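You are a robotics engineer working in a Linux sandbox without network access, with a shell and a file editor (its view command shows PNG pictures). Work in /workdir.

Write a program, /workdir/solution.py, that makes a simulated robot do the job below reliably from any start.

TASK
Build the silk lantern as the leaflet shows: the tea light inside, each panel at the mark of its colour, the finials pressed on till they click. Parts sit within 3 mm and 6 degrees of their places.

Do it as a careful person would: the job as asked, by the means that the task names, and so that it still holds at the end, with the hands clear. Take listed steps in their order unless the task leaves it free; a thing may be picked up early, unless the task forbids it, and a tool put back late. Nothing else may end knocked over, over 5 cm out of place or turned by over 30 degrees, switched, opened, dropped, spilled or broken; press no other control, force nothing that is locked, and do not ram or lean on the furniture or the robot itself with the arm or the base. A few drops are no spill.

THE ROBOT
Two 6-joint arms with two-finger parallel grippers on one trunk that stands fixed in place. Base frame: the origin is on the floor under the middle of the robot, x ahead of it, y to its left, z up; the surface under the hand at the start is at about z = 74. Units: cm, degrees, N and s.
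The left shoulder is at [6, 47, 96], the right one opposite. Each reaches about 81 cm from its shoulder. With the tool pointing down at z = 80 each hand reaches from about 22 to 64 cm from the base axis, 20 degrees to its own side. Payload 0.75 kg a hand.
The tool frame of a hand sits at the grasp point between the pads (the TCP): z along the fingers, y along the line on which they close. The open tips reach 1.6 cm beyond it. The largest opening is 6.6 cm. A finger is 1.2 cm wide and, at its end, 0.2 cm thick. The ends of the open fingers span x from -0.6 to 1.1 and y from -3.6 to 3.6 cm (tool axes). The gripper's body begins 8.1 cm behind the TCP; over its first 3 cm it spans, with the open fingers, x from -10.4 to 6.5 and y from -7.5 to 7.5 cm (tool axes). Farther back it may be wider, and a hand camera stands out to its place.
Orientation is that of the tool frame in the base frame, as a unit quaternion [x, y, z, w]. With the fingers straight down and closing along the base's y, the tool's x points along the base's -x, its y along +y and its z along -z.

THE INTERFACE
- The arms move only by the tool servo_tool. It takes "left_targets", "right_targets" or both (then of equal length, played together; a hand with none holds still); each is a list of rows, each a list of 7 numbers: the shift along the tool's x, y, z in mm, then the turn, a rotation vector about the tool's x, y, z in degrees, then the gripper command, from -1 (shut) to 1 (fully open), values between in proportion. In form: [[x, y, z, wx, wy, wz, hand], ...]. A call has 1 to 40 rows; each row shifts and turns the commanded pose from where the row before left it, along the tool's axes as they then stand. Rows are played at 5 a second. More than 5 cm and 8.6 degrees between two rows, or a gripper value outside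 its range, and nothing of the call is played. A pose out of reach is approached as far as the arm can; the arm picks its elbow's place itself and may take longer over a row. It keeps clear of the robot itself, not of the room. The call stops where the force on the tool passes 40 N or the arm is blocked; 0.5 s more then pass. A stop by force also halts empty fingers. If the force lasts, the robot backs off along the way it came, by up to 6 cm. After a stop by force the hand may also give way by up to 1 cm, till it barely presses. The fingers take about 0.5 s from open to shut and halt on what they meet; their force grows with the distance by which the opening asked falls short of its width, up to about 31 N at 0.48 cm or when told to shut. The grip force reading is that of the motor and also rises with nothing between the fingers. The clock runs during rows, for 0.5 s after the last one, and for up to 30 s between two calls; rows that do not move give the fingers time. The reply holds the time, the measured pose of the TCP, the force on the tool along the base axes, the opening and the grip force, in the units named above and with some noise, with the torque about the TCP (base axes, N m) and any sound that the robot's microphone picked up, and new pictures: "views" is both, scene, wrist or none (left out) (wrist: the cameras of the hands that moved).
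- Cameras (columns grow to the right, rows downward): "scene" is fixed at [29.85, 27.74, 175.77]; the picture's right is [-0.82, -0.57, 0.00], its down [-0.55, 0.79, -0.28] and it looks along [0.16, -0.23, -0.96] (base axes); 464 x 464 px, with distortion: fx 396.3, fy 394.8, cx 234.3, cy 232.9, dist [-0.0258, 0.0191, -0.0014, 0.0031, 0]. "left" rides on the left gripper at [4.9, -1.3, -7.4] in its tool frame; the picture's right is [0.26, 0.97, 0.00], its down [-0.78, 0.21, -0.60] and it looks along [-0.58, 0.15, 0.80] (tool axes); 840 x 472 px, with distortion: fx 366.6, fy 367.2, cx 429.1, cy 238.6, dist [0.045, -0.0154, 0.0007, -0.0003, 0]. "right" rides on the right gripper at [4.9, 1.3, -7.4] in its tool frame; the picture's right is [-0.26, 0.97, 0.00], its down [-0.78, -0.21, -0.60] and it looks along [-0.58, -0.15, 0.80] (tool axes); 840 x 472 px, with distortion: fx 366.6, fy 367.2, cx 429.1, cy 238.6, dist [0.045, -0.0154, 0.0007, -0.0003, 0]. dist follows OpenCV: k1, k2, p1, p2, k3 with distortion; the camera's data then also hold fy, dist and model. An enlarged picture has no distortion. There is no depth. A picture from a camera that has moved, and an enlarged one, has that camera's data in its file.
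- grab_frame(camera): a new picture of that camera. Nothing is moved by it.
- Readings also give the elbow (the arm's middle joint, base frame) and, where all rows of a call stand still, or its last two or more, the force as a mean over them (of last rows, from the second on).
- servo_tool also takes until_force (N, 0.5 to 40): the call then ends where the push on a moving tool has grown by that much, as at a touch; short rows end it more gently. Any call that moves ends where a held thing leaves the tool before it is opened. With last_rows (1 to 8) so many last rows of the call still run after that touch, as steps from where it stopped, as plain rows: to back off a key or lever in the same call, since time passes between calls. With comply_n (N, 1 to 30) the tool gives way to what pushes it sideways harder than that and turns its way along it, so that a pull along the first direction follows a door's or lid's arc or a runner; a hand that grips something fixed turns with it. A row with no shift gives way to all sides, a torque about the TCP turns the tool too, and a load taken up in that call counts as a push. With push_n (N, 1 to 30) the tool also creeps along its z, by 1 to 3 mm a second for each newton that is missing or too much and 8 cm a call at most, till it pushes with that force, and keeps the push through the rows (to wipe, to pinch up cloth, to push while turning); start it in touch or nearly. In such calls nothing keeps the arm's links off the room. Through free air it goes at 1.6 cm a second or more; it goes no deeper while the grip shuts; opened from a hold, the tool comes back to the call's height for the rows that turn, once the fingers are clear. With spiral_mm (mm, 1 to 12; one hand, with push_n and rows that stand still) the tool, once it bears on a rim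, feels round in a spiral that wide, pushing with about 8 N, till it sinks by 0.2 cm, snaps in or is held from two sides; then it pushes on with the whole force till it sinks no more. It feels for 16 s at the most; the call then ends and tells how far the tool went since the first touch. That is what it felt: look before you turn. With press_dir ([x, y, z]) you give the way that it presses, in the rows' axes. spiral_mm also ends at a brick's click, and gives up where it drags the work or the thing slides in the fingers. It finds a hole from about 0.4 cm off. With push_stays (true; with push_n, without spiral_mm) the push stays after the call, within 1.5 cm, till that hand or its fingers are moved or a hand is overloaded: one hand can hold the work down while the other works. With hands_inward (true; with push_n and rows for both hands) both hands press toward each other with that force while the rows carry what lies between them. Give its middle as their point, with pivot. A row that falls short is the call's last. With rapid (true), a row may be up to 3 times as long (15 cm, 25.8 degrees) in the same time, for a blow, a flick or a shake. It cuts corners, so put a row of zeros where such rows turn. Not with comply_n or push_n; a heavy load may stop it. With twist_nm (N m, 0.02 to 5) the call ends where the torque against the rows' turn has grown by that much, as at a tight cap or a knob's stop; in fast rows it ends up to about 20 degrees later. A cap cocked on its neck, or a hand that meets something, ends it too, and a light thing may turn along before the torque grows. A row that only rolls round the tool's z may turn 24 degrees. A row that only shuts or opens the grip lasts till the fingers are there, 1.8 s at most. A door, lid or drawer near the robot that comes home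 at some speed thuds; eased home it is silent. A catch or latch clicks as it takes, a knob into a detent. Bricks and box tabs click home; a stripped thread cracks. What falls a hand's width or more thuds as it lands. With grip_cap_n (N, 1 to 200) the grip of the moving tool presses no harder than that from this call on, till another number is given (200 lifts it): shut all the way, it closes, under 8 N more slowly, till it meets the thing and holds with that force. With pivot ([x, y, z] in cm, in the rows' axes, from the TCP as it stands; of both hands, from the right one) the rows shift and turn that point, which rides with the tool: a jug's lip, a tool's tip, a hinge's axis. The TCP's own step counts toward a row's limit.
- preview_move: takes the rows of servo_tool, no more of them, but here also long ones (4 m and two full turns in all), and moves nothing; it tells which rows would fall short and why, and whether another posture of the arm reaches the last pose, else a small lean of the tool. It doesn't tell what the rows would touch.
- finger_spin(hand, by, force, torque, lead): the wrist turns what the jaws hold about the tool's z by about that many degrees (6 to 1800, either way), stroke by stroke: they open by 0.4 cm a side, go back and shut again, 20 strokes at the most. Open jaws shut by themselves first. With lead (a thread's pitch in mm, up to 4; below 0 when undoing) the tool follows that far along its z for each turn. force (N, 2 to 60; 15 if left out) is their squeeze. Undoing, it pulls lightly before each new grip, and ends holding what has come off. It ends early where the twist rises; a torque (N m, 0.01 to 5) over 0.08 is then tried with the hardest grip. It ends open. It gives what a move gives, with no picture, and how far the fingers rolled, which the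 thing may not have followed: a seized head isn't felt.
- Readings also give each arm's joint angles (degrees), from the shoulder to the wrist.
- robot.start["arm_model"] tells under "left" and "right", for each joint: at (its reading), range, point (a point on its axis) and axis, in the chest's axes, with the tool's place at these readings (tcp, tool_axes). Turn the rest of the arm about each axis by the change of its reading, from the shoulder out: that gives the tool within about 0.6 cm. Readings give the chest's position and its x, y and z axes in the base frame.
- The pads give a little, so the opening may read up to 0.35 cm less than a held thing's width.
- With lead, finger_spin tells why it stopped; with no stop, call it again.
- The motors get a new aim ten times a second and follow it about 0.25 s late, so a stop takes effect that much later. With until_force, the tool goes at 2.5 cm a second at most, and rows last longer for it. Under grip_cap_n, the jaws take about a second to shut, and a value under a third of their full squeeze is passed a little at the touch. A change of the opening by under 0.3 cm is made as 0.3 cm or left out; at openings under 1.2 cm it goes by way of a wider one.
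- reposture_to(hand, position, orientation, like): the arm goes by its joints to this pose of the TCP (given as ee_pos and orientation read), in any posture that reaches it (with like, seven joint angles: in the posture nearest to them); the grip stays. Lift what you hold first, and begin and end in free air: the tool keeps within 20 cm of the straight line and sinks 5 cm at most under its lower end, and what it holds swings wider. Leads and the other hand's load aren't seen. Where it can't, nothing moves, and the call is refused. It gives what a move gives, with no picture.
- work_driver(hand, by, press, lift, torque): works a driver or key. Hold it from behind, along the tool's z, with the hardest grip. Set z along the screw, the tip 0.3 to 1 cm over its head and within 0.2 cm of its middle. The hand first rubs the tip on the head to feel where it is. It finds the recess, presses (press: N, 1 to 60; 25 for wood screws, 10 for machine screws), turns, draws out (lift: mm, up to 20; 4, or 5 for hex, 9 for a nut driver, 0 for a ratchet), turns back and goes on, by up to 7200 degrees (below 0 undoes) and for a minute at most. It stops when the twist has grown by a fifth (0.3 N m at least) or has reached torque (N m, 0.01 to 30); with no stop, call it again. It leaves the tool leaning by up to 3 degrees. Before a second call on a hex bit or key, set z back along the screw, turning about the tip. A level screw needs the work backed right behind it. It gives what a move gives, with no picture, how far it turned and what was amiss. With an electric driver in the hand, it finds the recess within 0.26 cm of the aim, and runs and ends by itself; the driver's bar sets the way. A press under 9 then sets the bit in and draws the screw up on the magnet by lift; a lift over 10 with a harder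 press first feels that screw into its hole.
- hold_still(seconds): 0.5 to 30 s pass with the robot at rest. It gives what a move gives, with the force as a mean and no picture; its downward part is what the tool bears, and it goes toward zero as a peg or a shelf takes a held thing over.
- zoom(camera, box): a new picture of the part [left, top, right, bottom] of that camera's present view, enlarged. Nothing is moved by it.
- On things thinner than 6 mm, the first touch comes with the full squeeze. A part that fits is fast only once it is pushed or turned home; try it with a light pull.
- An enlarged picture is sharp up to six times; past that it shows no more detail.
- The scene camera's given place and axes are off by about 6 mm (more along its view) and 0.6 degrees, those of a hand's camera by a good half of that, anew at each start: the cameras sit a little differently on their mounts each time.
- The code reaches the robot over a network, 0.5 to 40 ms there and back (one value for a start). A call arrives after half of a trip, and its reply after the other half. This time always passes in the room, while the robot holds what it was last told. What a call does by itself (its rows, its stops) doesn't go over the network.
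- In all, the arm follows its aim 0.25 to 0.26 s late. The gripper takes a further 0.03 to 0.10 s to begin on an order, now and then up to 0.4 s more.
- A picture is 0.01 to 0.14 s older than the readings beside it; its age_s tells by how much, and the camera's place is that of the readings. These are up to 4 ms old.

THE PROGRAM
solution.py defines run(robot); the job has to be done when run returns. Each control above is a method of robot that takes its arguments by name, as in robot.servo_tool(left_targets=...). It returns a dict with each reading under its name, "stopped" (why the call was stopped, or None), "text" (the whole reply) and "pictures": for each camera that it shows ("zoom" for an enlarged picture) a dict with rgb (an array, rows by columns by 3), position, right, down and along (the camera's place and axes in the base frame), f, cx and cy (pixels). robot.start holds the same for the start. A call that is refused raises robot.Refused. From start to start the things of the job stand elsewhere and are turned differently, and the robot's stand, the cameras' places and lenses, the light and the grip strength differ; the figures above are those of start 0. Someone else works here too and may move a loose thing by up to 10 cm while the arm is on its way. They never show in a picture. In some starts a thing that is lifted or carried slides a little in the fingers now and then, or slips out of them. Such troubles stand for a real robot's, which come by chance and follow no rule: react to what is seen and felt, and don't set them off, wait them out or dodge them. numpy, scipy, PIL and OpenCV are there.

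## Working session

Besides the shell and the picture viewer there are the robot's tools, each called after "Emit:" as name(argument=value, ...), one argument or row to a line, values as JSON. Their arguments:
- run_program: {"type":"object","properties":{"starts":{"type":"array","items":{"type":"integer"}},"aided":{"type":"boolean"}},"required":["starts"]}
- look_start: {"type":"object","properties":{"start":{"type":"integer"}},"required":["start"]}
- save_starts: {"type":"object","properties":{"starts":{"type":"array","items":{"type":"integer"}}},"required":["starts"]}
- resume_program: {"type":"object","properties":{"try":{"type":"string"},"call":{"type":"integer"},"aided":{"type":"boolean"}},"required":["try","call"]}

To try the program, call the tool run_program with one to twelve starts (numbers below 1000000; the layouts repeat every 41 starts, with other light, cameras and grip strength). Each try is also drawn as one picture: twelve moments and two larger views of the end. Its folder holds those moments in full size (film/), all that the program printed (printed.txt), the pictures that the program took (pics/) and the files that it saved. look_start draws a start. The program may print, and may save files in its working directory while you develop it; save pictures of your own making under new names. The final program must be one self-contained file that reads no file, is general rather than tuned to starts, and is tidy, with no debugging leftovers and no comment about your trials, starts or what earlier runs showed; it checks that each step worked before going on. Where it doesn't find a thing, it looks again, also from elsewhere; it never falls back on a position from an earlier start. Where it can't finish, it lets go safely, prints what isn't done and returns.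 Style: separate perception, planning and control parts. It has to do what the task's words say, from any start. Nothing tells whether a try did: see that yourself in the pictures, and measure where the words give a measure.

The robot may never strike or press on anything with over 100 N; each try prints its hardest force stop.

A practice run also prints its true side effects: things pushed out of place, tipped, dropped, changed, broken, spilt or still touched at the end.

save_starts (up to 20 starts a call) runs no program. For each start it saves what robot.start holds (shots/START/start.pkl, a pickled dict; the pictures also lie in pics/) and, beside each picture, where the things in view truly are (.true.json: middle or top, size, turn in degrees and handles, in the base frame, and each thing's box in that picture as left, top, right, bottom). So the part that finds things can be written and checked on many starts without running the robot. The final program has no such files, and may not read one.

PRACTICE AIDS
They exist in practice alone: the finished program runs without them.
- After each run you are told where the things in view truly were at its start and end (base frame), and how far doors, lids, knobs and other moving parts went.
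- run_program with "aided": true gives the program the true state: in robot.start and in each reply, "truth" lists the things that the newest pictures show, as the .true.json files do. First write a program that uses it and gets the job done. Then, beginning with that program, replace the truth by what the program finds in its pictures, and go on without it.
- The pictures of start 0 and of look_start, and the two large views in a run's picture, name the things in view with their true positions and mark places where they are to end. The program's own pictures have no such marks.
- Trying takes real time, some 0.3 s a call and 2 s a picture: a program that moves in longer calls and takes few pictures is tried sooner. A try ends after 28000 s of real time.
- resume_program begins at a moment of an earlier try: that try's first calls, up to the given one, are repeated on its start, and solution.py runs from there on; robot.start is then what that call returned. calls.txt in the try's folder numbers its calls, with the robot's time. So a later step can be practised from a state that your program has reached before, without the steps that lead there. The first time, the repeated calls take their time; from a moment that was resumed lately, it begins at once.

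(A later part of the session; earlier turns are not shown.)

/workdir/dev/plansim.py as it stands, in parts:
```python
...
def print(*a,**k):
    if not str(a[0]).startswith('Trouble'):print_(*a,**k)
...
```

```bash
cd /workdir && cp src/*.py tmp/src_041/ && cat dev/final.py && python dev/final.py /workdir/solution.py && sed -n 1,450p solution.py
```

```text
"""Writes the final program: the sources without their development lines."""
import re,glob,sys,ast
text=''.join(open(f).read() for f in sorted(glob.glob('/workdir/src/*.py')))
text=re.sub(r'    def note\(self[^\n]*\n        pass\n\n','',text)
text=''.join(l for l in text.splitlines(True) if not(re.match(r'\s*self\.note\(',l) or l.rstrip().endswith('# dev')))
assert 'note(' not in text and 'truth' not in text and 'debug' not in text
tree=ast.parse(text);out=sys.argv[1] if len(sys.argv)>1 else '/workdir/tmp/final.py'
open(out,'w').write(text)
for i,l in enumerate(text.split('\n'),1):
    if len(l)>120:print('long',i,len(l),l.strip()[:150])
names=[n.id for n in ast.walk(tree) if isinstance(n,ast.Name) and isinstance(n.ctx,ast.Load)]+[n.attr for n in ast.walk(tree) if isinstance(n,ast.Attribute) and isinstance(n.ctx,ast.Load)]
for n in ast.walk(tree):
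    if isinstance(n,(ast.FunctionDef,ast.ClassDef)) and n.name not in names and not n.name.startswith('__'):print('unused def',n.name)
    if isinstance(n,ast.alias) and (n.asname or n.name) not in names:print('unused import',n.name)
    if isinstance(n,ast.Attribute) and isinstance(n.ctx,ast.Store) and n.attr not in names:print('unused attr',n.attr,n.lineno)
    if isinstance(n,ast.FunctionDef):
        loads={m.id for m in ast.walk(n) if isinstance(m,ast.Name) and isinstance(m.ctx,ast.Load)}
        for m in ast.walk(n):
            v=m.id if isinstance(m,ast.Name) and isinstance(m.ctx,ast.Store) else m.arg if isinstance(m,ast.arg) else None
            if v and v not in loads and v not in('_','self','cls'):print('unused local',n.name,v)
for n in ast.walk(tree):
    if isinstance(n,ast.Name) and isinstance(n.ctx,ast.Store) and n.id not in names and n.id!='_':print('unused name',n.id,n.lineno)
print(len(text.split('\n')),'lines ->',out)
unused def run
unused local read_marks votes
unused local read_marks votes
unused name votes 1132
unused name votes 1135
2546 lines -> /workdir/solution.py
"""Builds the silk lantern: tea light, four posts, four panels, top frame, four finials.

The parts of the program:
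  geometry    poses and the kinematics of the arms
  shapes      models of the parts and of the hand
  perception  fits the models to the hand cameras' pictures; a Kalman filter holds
              the poses of all things together with the errors of the arms' readings
  planning    grasps, resting places and paths that are in reach and clear
  control     moves the arms and makes up for the friction of their joints
  task        the steps of the leaflet, each one checked before the next

Lengths are in cm and angles in radians. A pose is a 4 x 4 matrix.
"""
import itertools
from collections import namedtuple
from contextlib import contextmanager, suppress

import cv2
import numpy as np
from scipy.ndimage import gaussian_filter1d
from scipy.spatial.transform import Rotation

# =============================================================================
# Geometry
# =============================================================================

DEG = np.pi / 180
EX, EY, EZ = np.eye(3)
norm = np.linalg.norm


def turn(rotvec):
    return cv2.Rodrigues(np.asarray(rotvec, float))[0]


def rotvec(rotation):
    return Rotation.from_matrix(rotation).as_rotvec()


def pose_of(position=(0, 0, 0), rotation=None):
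    pose = np.eye(4)
    pose[:3, 3] = position
    if rotation is not None:
        pose[:3, :3] = rotation
    return pose


def spin(axis, angle):
    return pose_of(rotation=turn(axis * angle))


def flat_pose(x, y, z, yaw):
    return pose_of((x, y, z), turn(EZ * yaw))


def inverse(pose):
    rotation = pose[:3, :3].T
    return pose_of(-rotation @ pose[:3, 3], rotation)


def carry(pose, points):
    return np.asarray(points) @ pose[:3, :3].T + pose[:3, 3]


def shifted(pose, shift):
    return pose_of(pose[:3, 3] + shift, pose[:3, :3])


def nudged(pose, step):
    """The pose shifted by step[:3] and turned by step[3:] about its own origin."""
    return pose_of(pose[:3, 3] + step[:3], turn(step[3:]) @ pose[:3, :3])


def step_between(start, end):
    return np.r_[end[:3, 3] - start[:3, 3], rotvec(end[:3, :3] @ start[:3, :3].T)]


def lever(offset):
    """Maps a step at one point of a body to the step at the point `offset` further on."""
    x, y, z = offset
    matrix = np.eye(6)
    matrix[:3, 3:] = [[0, z, -y], [-z, 0, x], [y, -x, 0]]
    return matrix


def both_axes(rotation):
    return np.kron(np.eye(2), rotation)


def yaw_of(pose):
    return np.arctan2(pose[1, 0], pose[0, 0])


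def wrapped(angle, period=2 * np.pi):
    return (angle + period / 2) % period - period / 2


def between(start, end, part):
    return nudged(start, part * step_between(start, end))


class Kinematics:
    """One arm: waist, shoulder, elbow, forearm roll, wrist pitch and wrist roll."""

    AXES = np.array([EZ, EY, EY, EZ, EY, EZ])
    LINKS = np.array([[0, 0, 0], [6, 0, 30], [0, 0, 30], [0, 0, 0], [0, 0, 20], [0, 0, 0.]])
    LOW = np.array([-170, -95, 26, -170, 14, -165]) * DEG
    HIGH = np.array([170, 68.5, 150, 170, 120, 165]) * DEG
    SPAN = 60.1

    def __init__(self, name):
        self.side = 1 if name == "left" else -1
        self.shoulder = np.array([6, 47 * self.side, 96.])
        self.signs = np.array([-self.side, 1, 1, -self.side, 1, -self.side])

    def from_readings(self, degrees):
        return np.delete(degrees, 2) * self.signs * DEG

    def to_readings(self, joints):
        return np.insert(joints * self.signs / DEG, 2, 0)

    def chain(self, joints):
        """The tool's pose and its Jacobian."""
        rotation, point, axes, points = np.eye(3), self.shoulder, [], []
        for angle, axis, link in zip(joints, self.AXES, self.LINKS):
            axes.append(rotation @ axis)
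            points.append(point)
            rotation = rotation @ turn(axis * angle)
            point = point + rotation @ link
        jacobian = np.c_[np.cross(axes, point - np.array(points)), axes].T
        return pose_of(point, rotation), jacobian

    def tool(self, joints):
        return self.chain(joints)[0]

    def wrist(self, poses):
        """Where the wrist is, seen from the shoulder."""
        return poses[..., :3, 3] - self.LINKS[4, 2] * poses[..., :3, 2] - self.shoulder

    def solve(self, poses):
        """The joint angles for one or many tool poses; NaN where one is too far away."""
        upper, fore = norm(self.LINKS[1]), norm(self.LINKS[2])
        kink = np.arctan2(self.LINKS[1, 0], self.LINKS[1, 2])
        x, y, z = np.moveaxis(self.wrist(poses), -1, 0)
        cosine = (x * x + y * y + z * z - upper ** 2 - fore ** 2) / (2 * upper * fore)
        waist, bend = np.arctan2(y, x), np.arccos(np.where(np.abs(cosine) <= 1, cosine, np.nan))
        lean = np.arctan2(np.hypot(x, y), z) - np.arctan2(fore * np.sin(bend), upper + fore * cosine)
        cw, sw, cp, sp = np.cos(waist), np.sin(waist), np.cos(lean + bend), np.sin(lean + bend)
        forearm = np.stack([cw * cp, sw * cp, -sp, -sw, cw, 0 * sw, cw * sp, sw * sp, cp], axis=-1)
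        m = forearm.reshape(*waist.shape, 3, 3) @ poses[..., :3, :3]
        return np.stack([waist, lean - kink, bend + kink, np.arctan2(m[..., 1, 2], m[..., 0, 2]),
                         np.arccos(np.clip(m[..., 2, 2], -1, 1)),
                         np.arctan2(m[..., 2, 1], -m[..., 2, 0])], axis=-1)

    def margin(self, joints):
        """How far the joints are inside their working range; negative outside it."""
        return np.nan_to_num(np.minimum(joints - self.LOW, self.HIGH - joints).min(axis=-1), nan=-1.)


# =============================================================================
# Shapes
# =============================================================================

TABLE = 74.0
PLATE_TOP, RECESS, SEAT, ROD_TOP, ROD_SPOT = 1.8, 1.2, 1.4, 12.65, 5.0
POST_HEIGHT, PANEL_HEIGHT, PANEL_HALF = 9.5, 9.0, 4.25
FRAME_THICK, BOARD_THICK, RAIL_HEIGHT, FINIAL_HEIGHT = 0.8, 0.8, 1.2, 2.1
# The board in which the panels stand: its box, and how far its last panel is from its middle.
RACK, RACK_END = np.array([(0, 0, BOARD_THICK / 2), (14, 7.5, BOARD_THICK / 2)]), 10.9
COLOURS = ("yellow", "red", "black", "blue")

# Directions in log RGB in which a material stands out from what is around it.
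BRIGHT = np.ones(3) / 3
STANDS_OUT = {"gold": np.array([.5, .3, -.8]), "yellow": np.array([.3, .5, -.8]),
              "red": np.array([.8, -.6, -.2]), "blue": np.array([-.7, -.1, .8]),
              "black": -BRIGHT}
ANY = np.zeros(3)


def square(half, x=0., y=0., half_y=None):
    return np.array([[1, -1], [1, 1], [-1, 1], [-1, -1]]) * [half, half_y or half] + [x, y]


class Shape:
    """A thing's edges, coloured spots and solid boxes, in its own frame.

    Each edge sample knows the two faces that meet there, which tell from where it is seen,
    and may know on which side of it the colour is stronger in the direction of its key.
    """

    SPACING = 0.2
    FIELDS = ("point", "tangent", "face1", "face2", "side", "key", "crease", "length", "line")

    def __init__(self, turns=1, flips=False, height=0.):
        self.rows, self.boxes, self.spots = [], [], []
        self.round, self.height = turns > 4, height
        upends = [np.eye(4), pose_of(EZ * height, turn(EX * np.pi))][:1 + flips]
        self.symmetries = np.array([upend @ spin(EZ, 2 * np.pi * k / turns)
                                    for upend in upends for k in range(turns)])

    def edge(self, start, end, face1, face2, key=ANY, side=None, crease=True, line=None):
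        start, end = np.array(start, float), np.array(end, float)
        length = norm(end - start)
        count = int(np.ceil(length / self.SPACING))
        side = -(face1 + face2) if side is None else side
        line = len(self.rows) if line is None else line
        for part in (np.arange(count) + .5) / count:
            self.rows.append((start + part * (end - start), (end - start) / length, face1, face2,
                              side, key, crease, length / count, line))

    def prism(self, outline, bottom, top, frame=np.eye(4), key=ANY, crease=True, foot=True):
        """Edges of an upright prism; its outline runs anticlockwise, a hole's clockwise."""
        corners, up = carry(frame, np.c_[outline, np.zeros(len(outline))]), frame[:3, 2]
        walls = np.cross(np.roll(corners, -1, axis=0) - corners, up)
        walls /= norm(walls, axis=1, keepdims=True)
        for i, (a, b) in enumerate(zip(corners, np.roll(corners, -1, axis=0))):
            self.edge(a + top * up, b + top * up, up, walls[i], key, crease=crease)
            if foot:
                self.edge(a + bottom * up, b + bottom * up, -up, walls[i], key, crease=crease)
            if np.cross(walls[i - 1], walls[i]) @ up > 0:
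                self.edge(a + bottom * up, a + top * up, walls[i - 1], walls[i], key,
                          crease=crease)

    def decal(self, corners, face, key):
        """A flat outline, anticlockwise about its face, with the key stronger inside."""
        for a, b in zip(corners, np.roll(corners, -1, axis=0)):
            self.edge(a, b, face, face, key, side=np.cross(face, b - a))

    def ring(self, centre, radius, face, key=ANY):
        angles = np.linspace(0, 2 * np.pi, 12 + int(20 * radius), endpoint=False)
        across = turn(EX * np.pi) if face[2] < 0 else np.eye(3)
        corners = centre + radius * 1.005 * np.c_[np.cos(angles), np.sin(angles), 0 * angles] @ across
        first = len(self.rows)
        for i, (a, b) in enumerate(zip(corners, np.roll(corners, -1, axis=0))):
            self.edge(a, b, face, face, key, np.cross(face, b - a), line=first + 4 * i // len(angles))

    def lathe(self, profile, x=0., y=0., key=ANY, creases=(), sides=48):
        """A turned body; the profile lists (radius, height) from the bottom up."""
        profile, first = np.array(profile, float), len(self.rows)
        slopes = np.diff(profile, axis=0)
        slopes /= norm(slopes, axis=1, keepdims=True)

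        def at(i, angle):
            return [x + profile[i, 0] * np.cos(angle), y + profile[i, 0] * np.sin(angle), profile[i, 1]]

        def face(i, angle):
            return np.array([slopes[i, 1] * np.cos(angle), slopes[i, 1] * np.sin(angle), -slopes[i, 0]])

        half = np.pi / sides
        for angle in np.arange(sides) * 2 * half:
            for i in range(len(slopes)):
                if slopes[i, 1] > 0:
                    self.edge(at(i, angle), at(i + 1, angle), face(i, angle - half),
                              face(i, angle + half), key, crease=False)
                if i:
                    self.edge(at(i, angle), at(i, angle + 2 * half), face(i - 1, angle + half),
                              face(i, angle + half), key, crease=i in creases,
                              line=first + 4 * i + int(angle / np.pi * 2))

    def box(self, centre, half, frame=np.eye(4)):
        self.boxes.append((carry(frame, centre), np.abs(frame[:3, :3] @ half)))

    def paint(self, material, points, face=ANY):
        self.spots += [(point, face, material) for point in np.array(points, float)]

    def finish(self):
        for name, column in zip(self.FIELDS, zip(*self.rows)):
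            setattr(self, name, np.array(column))
        if self.spots:
            self.spot, self.facing, self.material = map(np.array, zip(*self.spots))
        self.boxes = np.array(self.boxes).reshape(-1, 2, 3)
        low, high = self.point.min(axis=0), self.point.max(axis=0)
        self.middle, self.radius = (low + high) / 2, norm(high - low) / 2
        return self


QUARTERS = [spin(EZ, k * np.pi / 2) for k in range(4)]

# The order of the leaflet, and where the parts belong in the frame of the base.
STEPS = ("base", "light", "post", "panel", "frame", "finial")
SEATS = {"light": [pose_of(EZ * RECESS)],
         "post": [quarter @ pose_of((ROD_SPOT, ROD_SPOT, SEAT)) for quarter in QUARTERS],
         "panel": [quarter @ flat_pose(ROD_SPOT, 0, PLATE_TOP, np.pi / 2) for quarter in QUARTERS],
         "frame": [pose_of(EZ * (SEAT + POST_HEIGHT))],
         "finial": [quarter @ pose_of((ROD_SPOT, ROD_SPOT, SEAT + POST_HEIGHT + FRAME_THICK))
                    for quarter in QUARTERS]}


def at_height(outline, z):
    return np.c_[outline, np.full(len(outline), z)]


def base_shape():
    shape = Shape(4)
    shape.prism(square(7.4), 0, PLATE_TOP)
    shape.box((0, 0, PLATE_TOP / 2), (7.4, 7.4, PLATE_TOP / 2))
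    for quarter in QUARTERS:
        mark = PLATE_TOP + .03
        shape.decal(carry(quarter, at_height(square(.85, 6.45, 0, 2.15), mark)), EZ, BRIGHT)
        shape.decal(carry(quarter, at_height(square(.7, 6.45, 0, 2.0), mark)), EZ, -BRIGHT)
        shape.decal(carry(quarter, at_height(square(1.18, ROD_SPOT, ROD_SPOT), PLATE_TOP)), EZ, ANY)
        x, y, _ = carry(quarter, (ROD_SPOT, ROD_SPOT, 0))
        shape.lathe([(.3, PLATE_TOP), (.3, ROD_TOP - .1), (.2, ROD_TOP), (0, ROD_TOP)], x, y,
                    creases=(2,), sides=20)
        shape.box((x, y, ROD_TOP / 2), (.26, .26, ROD_TOP / 2))
        shape.paint("brown", carry(quarter, at_height(
            [(3, 0), (2.5, 2.5), (6.7, 3), (6.7, -3), (6.8, 6.8), (0.8, 0.8)], PLATE_TOP)))
        shape.paint("not brown", carry(quarter, [(6.45, 0, mark), (6.45, 1.2, mark), (6.45, -1.2, mark)]))
    return shape.finish()


def post_shape():
    shape, half, groove, core = Shape(4, True, POST_HEIGHT), 1.1, .21, .7
    side = at_height([(half, -half), (half, -groove), (core, -groove), (core, groove), (half, groove)], 0)
    outline = np.vstack([carry(quarter, side) for quarter in QUARTERS])[:, :2]
    shape.prism(outline, 0, POST_HEIGHT)
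    shape.box((0, 0, POST_HEIGHT / 2), (core, core, POST_HEIGHT / 2))
    for z, face in ((POST_HEIGHT, EZ), (0, -EZ)):
        shape.ring(EZ * z, .37, face, -BRIGHT)
        shape.paint("shade", [(0, 0, z)] * 2, face)
        shape.paint("wood", at_height(square(.7), z), face)
    for quarter in QUARTERS:
        wing, face = (half - groove) / 2, quarter[:3, 0]
        shape.box((half - wing, half - wing, POST_HEIGHT / 2), (wing, wing, POST_HEIGHT / 2), quarter)
        for z in (2, 5, 8):
            shape.paint("wood", carry(quarter, [(half, .65, z), (half, -.65, z)]), face)
            shape.paint("shade", carry(quarter, [(half - .1, 0, z)]), face)
    return shape.finish()


def panel_shape(colour):
    shape, middle, border = Shape(2, False, PANEL_HEIGHT), PANEL_HEIGHT / 2, .8
    upright = spin(EX, np.pi / 2)
    shape.prism(square(PANEL_HALF, 0, middle, middle), -.15, .15, upright, STANDS_OUT[colour], False)
    for frame in (upright, spin(EZ, np.pi) @ upright):
        window = at_height(square(PANEL_HALF - border, 0, middle, middle - border), .15)
        shape.decal(carry(frame, window), frame[:3, 2], -STANDS_OUT[colour])
    shape.box((0, 0, middle), (PANEL_HALF, .15, middle))
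    rim, top = PANEL_HALF - border / 2, PANEL_HEIGHT - border / 2
    shape.paint(colour, [(x, 0, top) for x in np.linspace(-rim, rim, 7)])
    shape.paint(colour, [(x, 0, z) for x in (-rim, rim) for z in (3, 5, 7)])
    shape.paint("not " + colour, [(x, y, PANEL_HEIGHT + .5) for x in (-2, 2) for y in (-1, 1)])
    return shape.finish()


def frame_shape():
    shape = Shape(4, False, FRAME_THICK)
    shape.prism(square(6.6), 0, FRAME_THICK)
    shape.prism(square(3.6)[::-1], 0, FRAME_THICK)
    for quarter in QUARTERS:
        shape.ring(carry(quarter, (ROD_SPOT, ROD_SPOT, FRAME_THICK)), .38, EZ)
        shape.box((5.1, 0, FRAME_THICK / 2), (1.5, 6.6, FRAME_THICK / 2), quarter)
        shape.paint("brown", carry(quarter, at_height(
            [(4.2, 0), (6, 0), (4.2, 3), (6, 3), (4.2, -3), (6, -3), (6, 6)], FRAME_THICK)))
        shape.paint("not brown", carry(quarter, at_height([(2.2, 0), (2, 2)], FRAME_THICK)))
    return shape.finish()


def rails_shape():
    """The two rails on which the top frame comes, in the axes of that frame."""
    shape = Shape()
    for y in (-2.5, 2.5):
        shape.prism(square(7, 0, y, .5), -RAIL_HEIGHT, 0, foot=False)
        shape.box((0, y, -RAIL_HEIGHT / 2), (7, .5, RAIL_HEIGHT / 2))
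    return shape.finish()


def finial_shape():
    shape = Shape(24, False, FINIAL_HEIGHT)
    shape.lathe([(0, 0), (.89, 0), (.89, 1.4), (.75, 1.8), (.4, FINIAL_HEIGHT), (0, FINIAL_HEIGHT)],
                key=STANDS_OUT["gold"], creases=(1, 4))
    shape.ring(EZ * 0, .35, -EZ, -BRIGHT)
    shape.box((0, 0, 1.0), (.7, .7, 1.0))
    shape.paint("gold", [(0, 0, .5), (0, 0, 1), (0, 0, 1.6), *at_height(square(.4), 1)])
    return shape.finish()


def light_shape():
    shape = Shape(24, False, 1.9)
    shape.lathe([(0, 0), (1.9, 0), (1.9, 1.9), (0, 1.9)], creases=(1, 2))
    shape.box((0, 0, .95), (1.4, 1.4, .95))
    shape.box((0, 0, 2.8), (.3, .3, 1.0))
    shape.paint("flame", [(0, 0, 2.7), (0, 0, 3.1)])
    shape.paint("white", [*at_height(square(.9), 1.9), *at_height(square(1.1), .8)])
    return shape.finish()


RAILS = rails_shape()


class Gripper:
    """The hand in its tool frame."""

    TIP, PAD_MIDDLE, OPEN = 1.65, .3, 6.6
    # A finger from its tip to its knuckle: z, the least and the greatest x, its thickness.
    FINGER = np.array([(TIP, -.2, .8, .2), (-4.1, -2.25, 2.0, 2.6)])
    KNUCKLE = np.array([(-4.1, -2.25, 2.0, 2.6), (-4.7, -2.5, 2.8, 2.6), (-5.3, -2.7, 3.05, 2.6),
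                        (-6.2, -3.0, 2.8, 2.6)])
    # The edges of a finger that its camera sees, and the side on which the finger lies.
    EDGES = (((.789, .195, TIP), (1.646, 1.93, -2.5), -EX), ((-.15, 0, TIP), (.75, 0, TIP), -EZ),
             ((-.19, -.015, TIP), (-1.663, .389, -2.5), EY))
    # Centres and half sizes of the rail, the camera, the bracket opposite it and the wrist.
    BODY = np.array([((0, 0, -8.9), (2.0, 7.5, 1.4)), ((4.9, 0, -8.4), (1.7, 2.8, 1.6)),
                     ((-6.5, 0, -11.8), (3.9, 3.2, 2.3)), ((0, 0, -15), (4, 4, 5))])
    # The corners that come lowest when the hand leans back.
    BACK = np.array([(x, y, z, 1) for x, z in ((-10.4, -9.5), (-10.4, -11.8), (-10.4, -14.1), (6.6, -6.8), (6.6, -10))
                     for y in (-3.2, 3.2)])

    @staticmethod
    def corners(sections, gap, side):
        return np.array([(x, side * (gap / 2 + y), z) for z, low, high, thick in sections
                         for x in (low, high) for y in (0, thick)])

    @classmethod
    def shape(cls, gap):
        shape = Shape()
        for mirror in ((1, 1, 1), (1, -1, 1)):
            for start, end, into in cls.EDGES:
                shape.edge((start + EY * gap / 2) * mirror, (end + EY * gap / 2) * mirror,
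                           EX - EZ, EX - EZ, -BRIGHT, side=into * mirror)
        return shape.finish()

    @classmethod
    def boxes(cls, gap):
        return np.concatenate([cls.BODY, [((.3, side * (gap / 2 + half), z), (2 * half, half, 2.3))
                                          for side in (1, -1) for z, half in ((-.7, .8), (-5.3, 1.4))]])

    @classmethod
    def balls(cls, gap):
        """Balls (x, y, z, radius) that line the hand, with the room to be left around it."""
        sections = np.vstack([cls.FINGER, cls.KNUCKLE[1:]])[::-1]
        balls = []
        for z in np.arange(cls.TIP, -7, -.55):
            low, high, thick = (np.interp(z, sections[:, 0], sections[:, k]) for k in (1, 2, 3))
            room = min(.03 + .1 * (cls.TIP - z), .45)
            balls += [(x, side * (gap / 2 + y), z, room) for side in (1, -1) for y in (0, thick)
                      for x in np.linspace(low, high, 2 + int((high - low) / .8))]
        return np.vstack([balls] + [box_balls(centre, half - .5, 1.3, .9) for centre, half in cls.BODY])


def box_balls(centre, half, spacing, radius):
    """Balls on the surface of a box."""
    axes = [np.linspace(-1, 1, 2 + int(2 * size / spacing)) for size in half]
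    grid = np.stack(np.meshgrid(*axes), axis=-1).reshape(-1, 3)
    points = centre + half * grid[np.abs(grid).max(axis=1) == 1]
    return np.c_[points, np.full(len(points), radius)]


# =============================================================================
# Perception
```

```bash
cd /workdir && cat src/c_perception.py
```

```text
# =============================================================================
# Perception
# =============================================================================

# Materials by log red/green, log green/blue and log brightness against the table: mean and spread.
FEATURES = np.array([[1, -1, 0], [0, 1, -1], BRIGHT], np.float32)
MATERIALS = {"table": ((0, 0, -.05), (.022, .022, .3)), "finger": ((.1, -.03, -1.2), (.03, .03, .2)),
             "brown": ((.34, .12, -.53), (.05, .045, .2)), "wood": ((.28, .26, -.15), (.06, .06, .3)),
             "shade": ((.34, .3, -1.1), (.09, .12, .25)), "gold": ((.31, .69, -.28), (.06, .11, .3)),
             "white": ((.12, -.02, .3), (.04, .04, .2)), "flame": ((.27, .38, -.07), (.06, .08, .25)),
             "yellow": ((.22, 1.08, -.3), (.07, .22, .35)), "red": ((1.2, -.1, -.7), (.22, .12, .35)),
             "blue": ((-.39, -.6, -.5), (.12, .12, .35)), "black": ((.14, -.05, -1.2), (.05, .05, .3))}


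class View:
    """One picture of a hand camera. Points are given in the camera's frame."""

    BINS = 8

    def __init__(self, picture):
        self.rgb = picture["rgb"]
        self.height, self.width = self.rgb.shape[:2]
        self.focal = np.array([picture["f"], picture.get("fy", picture["f"])])
        self.centre = np.array([picture["cx"], picture["cy"]]) - .5
        self.dist = np.array(picture.get("dist", np.zeros(5)), float)
        self.linear = (65535 * (np.arange(256) / 255) ** 2.2).astype(np.uint16)[self.rgb]
        self.hidden = np.zeros((self.height, self.width), np.uint8)
        self.reference = self.colour = self.distances = None

    def log_rgb(self):
        return np.log(cv2.GaussianBlur(self.rgb.astype(np.float32), (0, 0), 1.) + 12)

    def project(self, points):
        k1, k2, p1, p2, _ = self.dist
        depth = np.maximum(points[..., 2], .3)
        x, y = points[..., 0] / depth, points[..., 1] / depth
        r2 = np.minimum(x * x + y * y, 2.)
        gain = 1 + r2 * (k1 + r2 * k2)
        bent = np.stack([x * gain + 2 * p1 * x * y + p2 * (r2 + 2 * x * x),
                         y * gain + p1 * (r2 + 2 * y * y) + 2 * p2 * x * y], axis=-1)
        return bent * self.focal + self.centre

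    def jacobian(self, points, origin):
        """Pixels per step of the body that carries the points, shape (n, 2, 6)."""
        shifts = (self.project(points[:, None] + 1e-3 * np.eye(3)) - self.project(points)[:, None]) / 1e-3
        shifts = shifts.transpose(0, 2, 1)
        return np.concatenate([shifts, np.cross((points - origin)[:, None], shifts)], axis=2)

    def cover(self, points):
        hull = cv2.convexHull(np.clip(self.project(points), -5000, 5000).astype(np.int32))
        cv2.fillConvexPoly(self.hidden, hull, 1)
        cv2.polylines(self.hidden, [hull], True, 1, 9)

    def read(self, image, pixels):
        columns = np.clip(pixels[..., 0] + .5, 0, self.width - 1).astype(int)
        rows = np.clip(pixels[..., 1] + .5, 0, self.height - 1).astype(int)
        return image[rows, columns]

    def shows(self, pixels):
        inside = np.all((pixels > 3) & (pixels < [self.width - 4, self.height - 4]), axis=-1)
        return inside & (self.read(self.hidden, pixels) == 0)

    def balance(self, reference, finger_pixels):
        """Measures colours against the table's; if that is not known, the fingers tell it roughly."""
        features, reaches = cv2.transform(self.log_rgb(), FEATURES), (.025,)
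        if reference is None:
            reference = np.median(self.read(features, finger_pixels), axis=0) - MATERIALS["finger"][0]
            reaches = (.06, .03, .025)
        for reach in reaches:
            sample = features[::4, ::4][self.hidden[::4, ::4] == 0]
            sample = sample[np.all(np.abs(sample - reference) < (reach, reach, .7), axis=1)]
            if len(sample) > 600:
                reference = np.median(sample, axis=0)
        self.reference = reference.astype(np.float32)
        self.colour = (features - self.reference).astype(np.float16)

    def material(self, name, pixels=None):
        """How much some pixels, or all of them, look like the material, from 0 to 1."""
        if name.startswith("not "):
            return 1 - self.material(name[4:], pixels)
        mean, spread = np.array(MATERIALS[name], np.float32)
        away = ((self.colour if pixels is None else self.read(self.colour, pixels)) - mean) / spread
        return 1 / (1 + (np.einsum("...i,...i", away, away) / 5) ** 3)

    def pixels_of(self, name):
        return (self.material(name) > .5) & (self.hidden == 0)

    def rays(self, pixels):
        matrix = np.array([[self.focal[0], 0, self.centre[0]], [0, self.focal[1], self.centre[1]], [0, 0, 1]])
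        flat = cv2.undistortPoints(pixels[:, None].astype(float), matrix, self.dist)[:, 0]
        return np.c_[flat, np.ones(len(flat))]

    def edge_distances(self):
        """For each of several directions, the distance to the nearest edge, in quarter pixels."""
        if self.distances is None:
            log = self.log_rgb()
            dx, dy = (cv2.Sobel(log, cv2.CV_32F, *order, scale=1000 / 8) for order in ((1, 0), (0, 1)))
            edges = (cv2.Canny(dx.astype(np.int16), dy.astype(np.int16), 14, 30, L2gradient=True) > 0)
            edges &= self.hidden == 0
            doubled = np.arctan2(2 * (dx * dy)[edges].sum(1), (dx * dx - dy * dy)[edges].sum(1))
            maps = np.ones((self.BINS, self.height, self.width), np.uint8)
            for k in range(self.BINS):
                maps[k][edges] = np.abs(wrapped(doubled / 2 - k * np.pi / self.BINS, np.pi)) > 22 * DEG
            distances = (np.minimum(cv2.distanceTransform(each, cv2.DIST_L2, 3), 99) for each in maps)
            self.distances = np.array([cv2.convertScaleAbs(each, alpha=4) for each in distances])
        return self.distances

    def find_edges(self, pixels, normals, keys, reach):
        """The offset of the best edge near each pixel along its normal, and its contrast."""
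        offsets = np.arange(-np.ceil(reach) - 3, np.ceil(reach) + 3.1, .5)
        tangents = normals[:, ::-1] * [1, -1]
        line = pixels[:, None] + offsets[:, None] * normals[:, None]
        profile = np.mean([cv2.remap(self.linear, (line + along * tangents[:, None]).astype(np.float32),
                                     None, cv2.INTER_LINEAR, borderMode=cv2.BORDER_REPLICATE)
                           for along in (-1.5, -.5, .5, 1.5)], axis=0) / 65535
        slope = gaussian_filter1d(profile, 1.5, axis=1, order=1)
        level = gaussian_filter1d(profile, 3., axis=1) + .012
        relative, keyed = slope / level, np.any(keys, axis=1)[:, None]
        contrast = np.where(keyed, np.einsum("nkc,nc->nk", relative, keys), norm(relative, axis=2) / 3 ** .5)
        peaks = (contrast >= np.roll(contrast, 1, axis=1)) & (contrast >= np.roll(contrast, -1, axis=1))
        merit = np.sqrt(np.maximum(contrast, 0)) * np.exp(-(offsets / reach) ** 2)
        merit *= peaks & (np.abs(offsets) <= reach + .5)
        best, rows = np.clip(merit.argmax(axis=1), 4, len(offsets) - 5), np.arange(len(pixels))
        # Blur acts on linear light, so that is where the edge's exact place is taken from.
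        direction = np.where(keyed, keys, relative[rows, best]) / level[rows, best]
        rise = np.einsum("nkc,nc->nk", slope, direction)
        near = best[:, None] + np.arange(-2, 3)
        top = near[rows, rise[rows[:, None], near].argmax(axis=1)]
        before, peak, after = rise[rows, top - 1], rise[rows, top], rise[rows, top + 1]
        fraction = np.clip(.5 * (before - after) / np.minimum(before - 2 * peak + after, -1e-9), -1, 1)
        return offsets[top] + .5 * fraction, np.where(merit.max(axis=1) > 0, contrast[rows, best], 0)


def blocked(eye, points, boxes, shrink):
    """Which points lie behind one of the boxes, seen from the eye."""
    rays = points - eye
    rays = np.where(np.abs(rays) < 1e-9, 1e-9, rays)[:, None]
    half = boxes[:, 1] - shrink
    first, second = (boxes[:, 0] - half - eye) / rays, (boxes[:, 0] + half - eye) / rays
    enter, leave = np.minimum(first, second).max(axis=2), np.maximum(first, second).min(axis=2)
    return np.any((enter < leave) & (enter < 1) & (leave > 0), axis=1)


Fit = namedtuple("Fit", "pose information pull seen matched")


class Fitter:
    """Fits one shape to one view. Poses are in the camera's frame."""

    FLOOR = np.r_[[.008] * 3, [.04 * DEG] * 3]
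    SHRINK = .35, .014

    def __init__(self, view, shape, others=()):
        self.view, self.shape, self.others = view, shape, others

    def in_sight(self, points, own_pose=None):
        """Which of some points nothing hides."""
        clear = self.view.shows(self.view.project(points)) & (points[:, 2] > 1.5)
        bodies = [(boxes, pose, -.04) for boxes, pose in self.others]
        if own_pose is not None and len(self.shape.boxes) and not self.shape.round:
            bodies.append((self.shape.boxes, own_pose, .04))
        for boxes, pose, shrink in bodies:
            back = inverse(pose)
            clear[clear] = ~blocked(back[:3, 3], carry(back, points[clear]), boxes, shrink)
        return clear

    def likeness(self, poses, exact=False):
        """How well the colours agree at each of the poses, and what share of the spots is in sight."""
        view, shape = self.view, self.shape
        turned = poses[:, :3, :3].transpose(0, 2, 1)
        points = shape.spot @ turned + poses[:, None, :3, 3]
        pixels = view.project(points)
        facing = np.sum(points * (shape.facing @ turned), axis=2) <= 0
        shown = self.in_sight(points.reshape(-1, 3)).reshape(facing.shape) if exact else view.shows(pixels)
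        shown &= facing
        scores = []
        for material in np.unique(shape.material):
            these = shape.material == material
            values = view.material(material, pixels[:, these]) * shown[:, these]
            scores.append((values.sum(axis=1) + .25) / (shown[:, these].sum(axis=1) + .5))
        return np.prod(scores, axis=0) ** (1 / len(scores)), shown.sum(axis=1) / facing.sum(axis=1)

    def samples(self, pose):
        """The edge samples to be seen, their keys, and the pixels of edge each stands for."""
        shape = self.shape
        sight = inverse(pose)[:3, 3] - shape.point
        front1, front2 = np.sum(sight * shape.face1, axis=1) > 0, np.sum(sight * shape.face2, axis=1) > 0
        index = np.flatnonzero((front1 != front2) | (front1 & shape.crease))
        index = index[self.in_sight(carry(pose, shape.point[index]), pose)]
        ends = [self.view.project(carry(pose, shape.point[index] + sign * shape.length[index, None]
                                        * shape.tangent[index] / 2)) for sign in (1, -1)]
        lengths = norm(ends[0] - ends[1], axis=1)
        strides = np.floor(np.cumsum(np.minimum(lengths, 3)) / 3)
        keep = np.diff(strides, prepend=0) > 0
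        index, lengths = index[keep], np.maximum(lengths[keep], 3)
        flat = np.all(shape.face1[index] == shape.face2[index], axis=1)
        keyed = flat | (front1 != front2)[index]
        return index, shape.key[index] * keyed[:, None], lengths

    def traces(self, pose, index):
        """Pixels, edge normals (towards the keyed side) and Jacobians of some samples."""
        points = carry(pose, self.shape.point[index])
        jacobian = self.view.jacobian(points, pose[:3, 3])
        tangents, sides = (np.einsum("nij,nj->ni", jacobian[:, :, :3], vectors[index] @ pose[:3, :3].T)
                           for vectors in (self.shape.tangent, self.shape.side))
        normals = tangents[:, ::-1] * [1, -1] / (norm(tangents, axis=1, keepdims=True) + 1e-9)
        normals *= np.where(np.sum(normals * sides, axis=1) < 0, -1, 1)[:, None]
        return self.view.project(points), normals, jacobian

    def search(self, prior, spread, rng):
        """A few poses within the prior's spread at which the outline lies on edges."""
        index, _, lengths = self.samples(prior)
        if len(index) < 6:
            return []
        index = index[np.searchsorted(np.cumsum(lengths), (np.arange(130) + .5) / 130 * lengths.sum())]
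        _, _, jacobian = self.traces(prior, index)
        root = np.linalg.cholesky(spread + 1e-10 * np.eye(6))
        pixels_per_sigma, axes = np.linalg.svd((jacobian @ root).reshape(-1, 6) / len(index) ** .5,
                                               full_matrices=False)[1:]
        if pixels_per_sigma[0] < 1.2:
            return [prior]
        root = root @ axes.T
        cloud = rng.normal(size=(int(np.clip(400 * pixels_per_sigma[0], 1200, 6000)), 6)) * 1.3
        blur = max(2., .45 * pixels_per_sigma[0])
        while True:
            scores = self.chamfer(prior, index, cloud @ root.T, blur) - .004 * np.sum(cloud ** 2, axis=1)
            cloud = cloud[np.argsort(-scores)]
            leaders = cloud[distinct(cloud[:400] * pixels_per_sigma, blur, 40)]
            if blur < 1.6:
                break
            blur *= .62
            jitter = np.minimum(blur / (pixels_per_sigma + 1e-9), .6)
            parents = leaders[(rng.random(1000) ** 2 * len(leaders)).astype(int)]
            cloud = np.vstack([leaders, parents + rng.normal(size=parents.shape) * jitter * .7])
        leaders = leaders[distinct(leaders * pixels_per_sigma, 3., 3)]
        return [prior] + [nudged(prior, root @ leader) for leader in leaders]

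    def chamfer(self, pose, index, steps, blur):
        """How well the samples lie on edges of their direction after each of the steps."""
        view, normals = self.view, self.traces(pose, index)[1]
        bins = np.round(np.arctan2(normals[:, 1], normals[:, 0]) / np.pi * view.BINS).astype(int) % view.BINS
        turns = Rotation.from_rotvec(steps[:, 3:]).as_matrix() @ pose[:3, :3]
        points = self.shape.point[index] @ turns.transpose(0, 2, 1) + (pose[:3, 3] + steps[:, :3])[:, None]
        pixels = view.project(points.astype(np.float32))
        columns = np.clip(pixels[..., 0] + .5, 0, view.width - 1).astype(int)
        rows = np.clip(pixels[..., 1] + .5, 0, view.height - 1).astype(int)
        closeness = 1 / (1 + (view.edge_distances()[bins, rows, columns] / (4 * blur)) ** 2)
        return np.where(view.shows(pixels), closeness, .3).mean(axis=1)

    def refine(self, pose, prior, spread):
        """Pulls the shape onto the nearest edges. A seventh unknown is by how much all of them seem shifted inward."""
        stiffness = np.pad(np.linalg.inv(spread + 1e-10 * np.eye(6)), (0, 1))
        shrinking = np.hypot(self.SHRINK[0], self.SHRINK[1] * self.view.focal[0] / max(pose[2, 3], 5))
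        for stage, reach in enumerate((3.5, 2.5, 2., 1.5)):
            if stage in (0, 2):
                index, keys, lengths = self.samples(pose)
                if len(index) < 6:
                    return None
            pixels, normals, jacobian = self.traces(pose, index)
            offsets, contrast = self.view.find_edges(pixels, normals, keys, reach)
            rows = np.c_[np.einsum("ni,nij->nj", normals, jacobian), np.ones(len(index))]
            trust = contrast ** 2 / (contrast ** 2 + .012 ** 2)
            away, step = np.r_[step_between(prior, pose), 0], np.zeros(7)
            for tolerance in (reach, .6 * reach, .45 * reach):
                weights = trust / (1 + ((offsets - rows @ step) / tolerance) ** 2) ** 2
                # The samples of one line share their bias, so a long line counts for little more.
                shared = np.bincount(self.shape.line[index], weights)[self.shape.line[index]]
                weights /= .4 ** 2 + shared * .2 ** 2
                information, pull = (rows.T * weights) @ rows, (rows.T * weights) @ offsets
                information[6, 6] += shrinking ** -2
                step = np.linalg.solve(information + stiffness, pull - stiffness @ away)
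            pose = nudged(pose, step[:6])
        hits = trust * np.exp(-.5 * ((offsets - rows @ step) / .8) ** 2)
        self.debug = pixels, hits, offsets - rows @ step, index, contrast  # dev
        reduce = np.c_[np.eye(6), -information[:6, 6] / information[6, 6]]
        information, pull = reduce @ information[:, :6], reduce @ (pull - information @ step)
        soften = np.linalg.inv(2 * np.eye(6) + information * self.FLOOR ** 2)
        return Fit(pose, soften @ information, soften @ pull, lengths.sum(), hits @ lengths / lengths.sum())

    def locate(self, prior, spread, rng):
        """The best fit within the prior's spread, or None if too little would be in sight."""
        stiffness = np.linalg.inv(spread + 1e-10 * np.eye(6))

        def merit(fit):
            away = step_between(prior, fit.pose)
            return fit.matched - .004 * away @ stiffness @ away

        fits = [self.refine(pose, prior, spread) for pose in self.search(prior, spread, rng)]
        return max(filter(None, fits), key=merit, default=None)


def distinct(points, spacing, most):
    """Indices of the first points that keep the spacing from those before them."""
    free, chosen = np.ones(len(points), bool), []
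    while free.any() and len(chosen) < most:
        chosen.append(free.argmax())
        free &= norm(points - points[chosen[-1]], axis=1) > spacing
    return chosen
```

```bash
cd /workdir && python -c "import solution; print('ok')" && md5sum solution.py && cp solution.py tmp/final_042.py && grep -nE "open\(|pickle|import os|truth|# dev|note" solution.py
```

```text
ok
f32302197c60e8348d975d9531ae2fd9  solution.py
```

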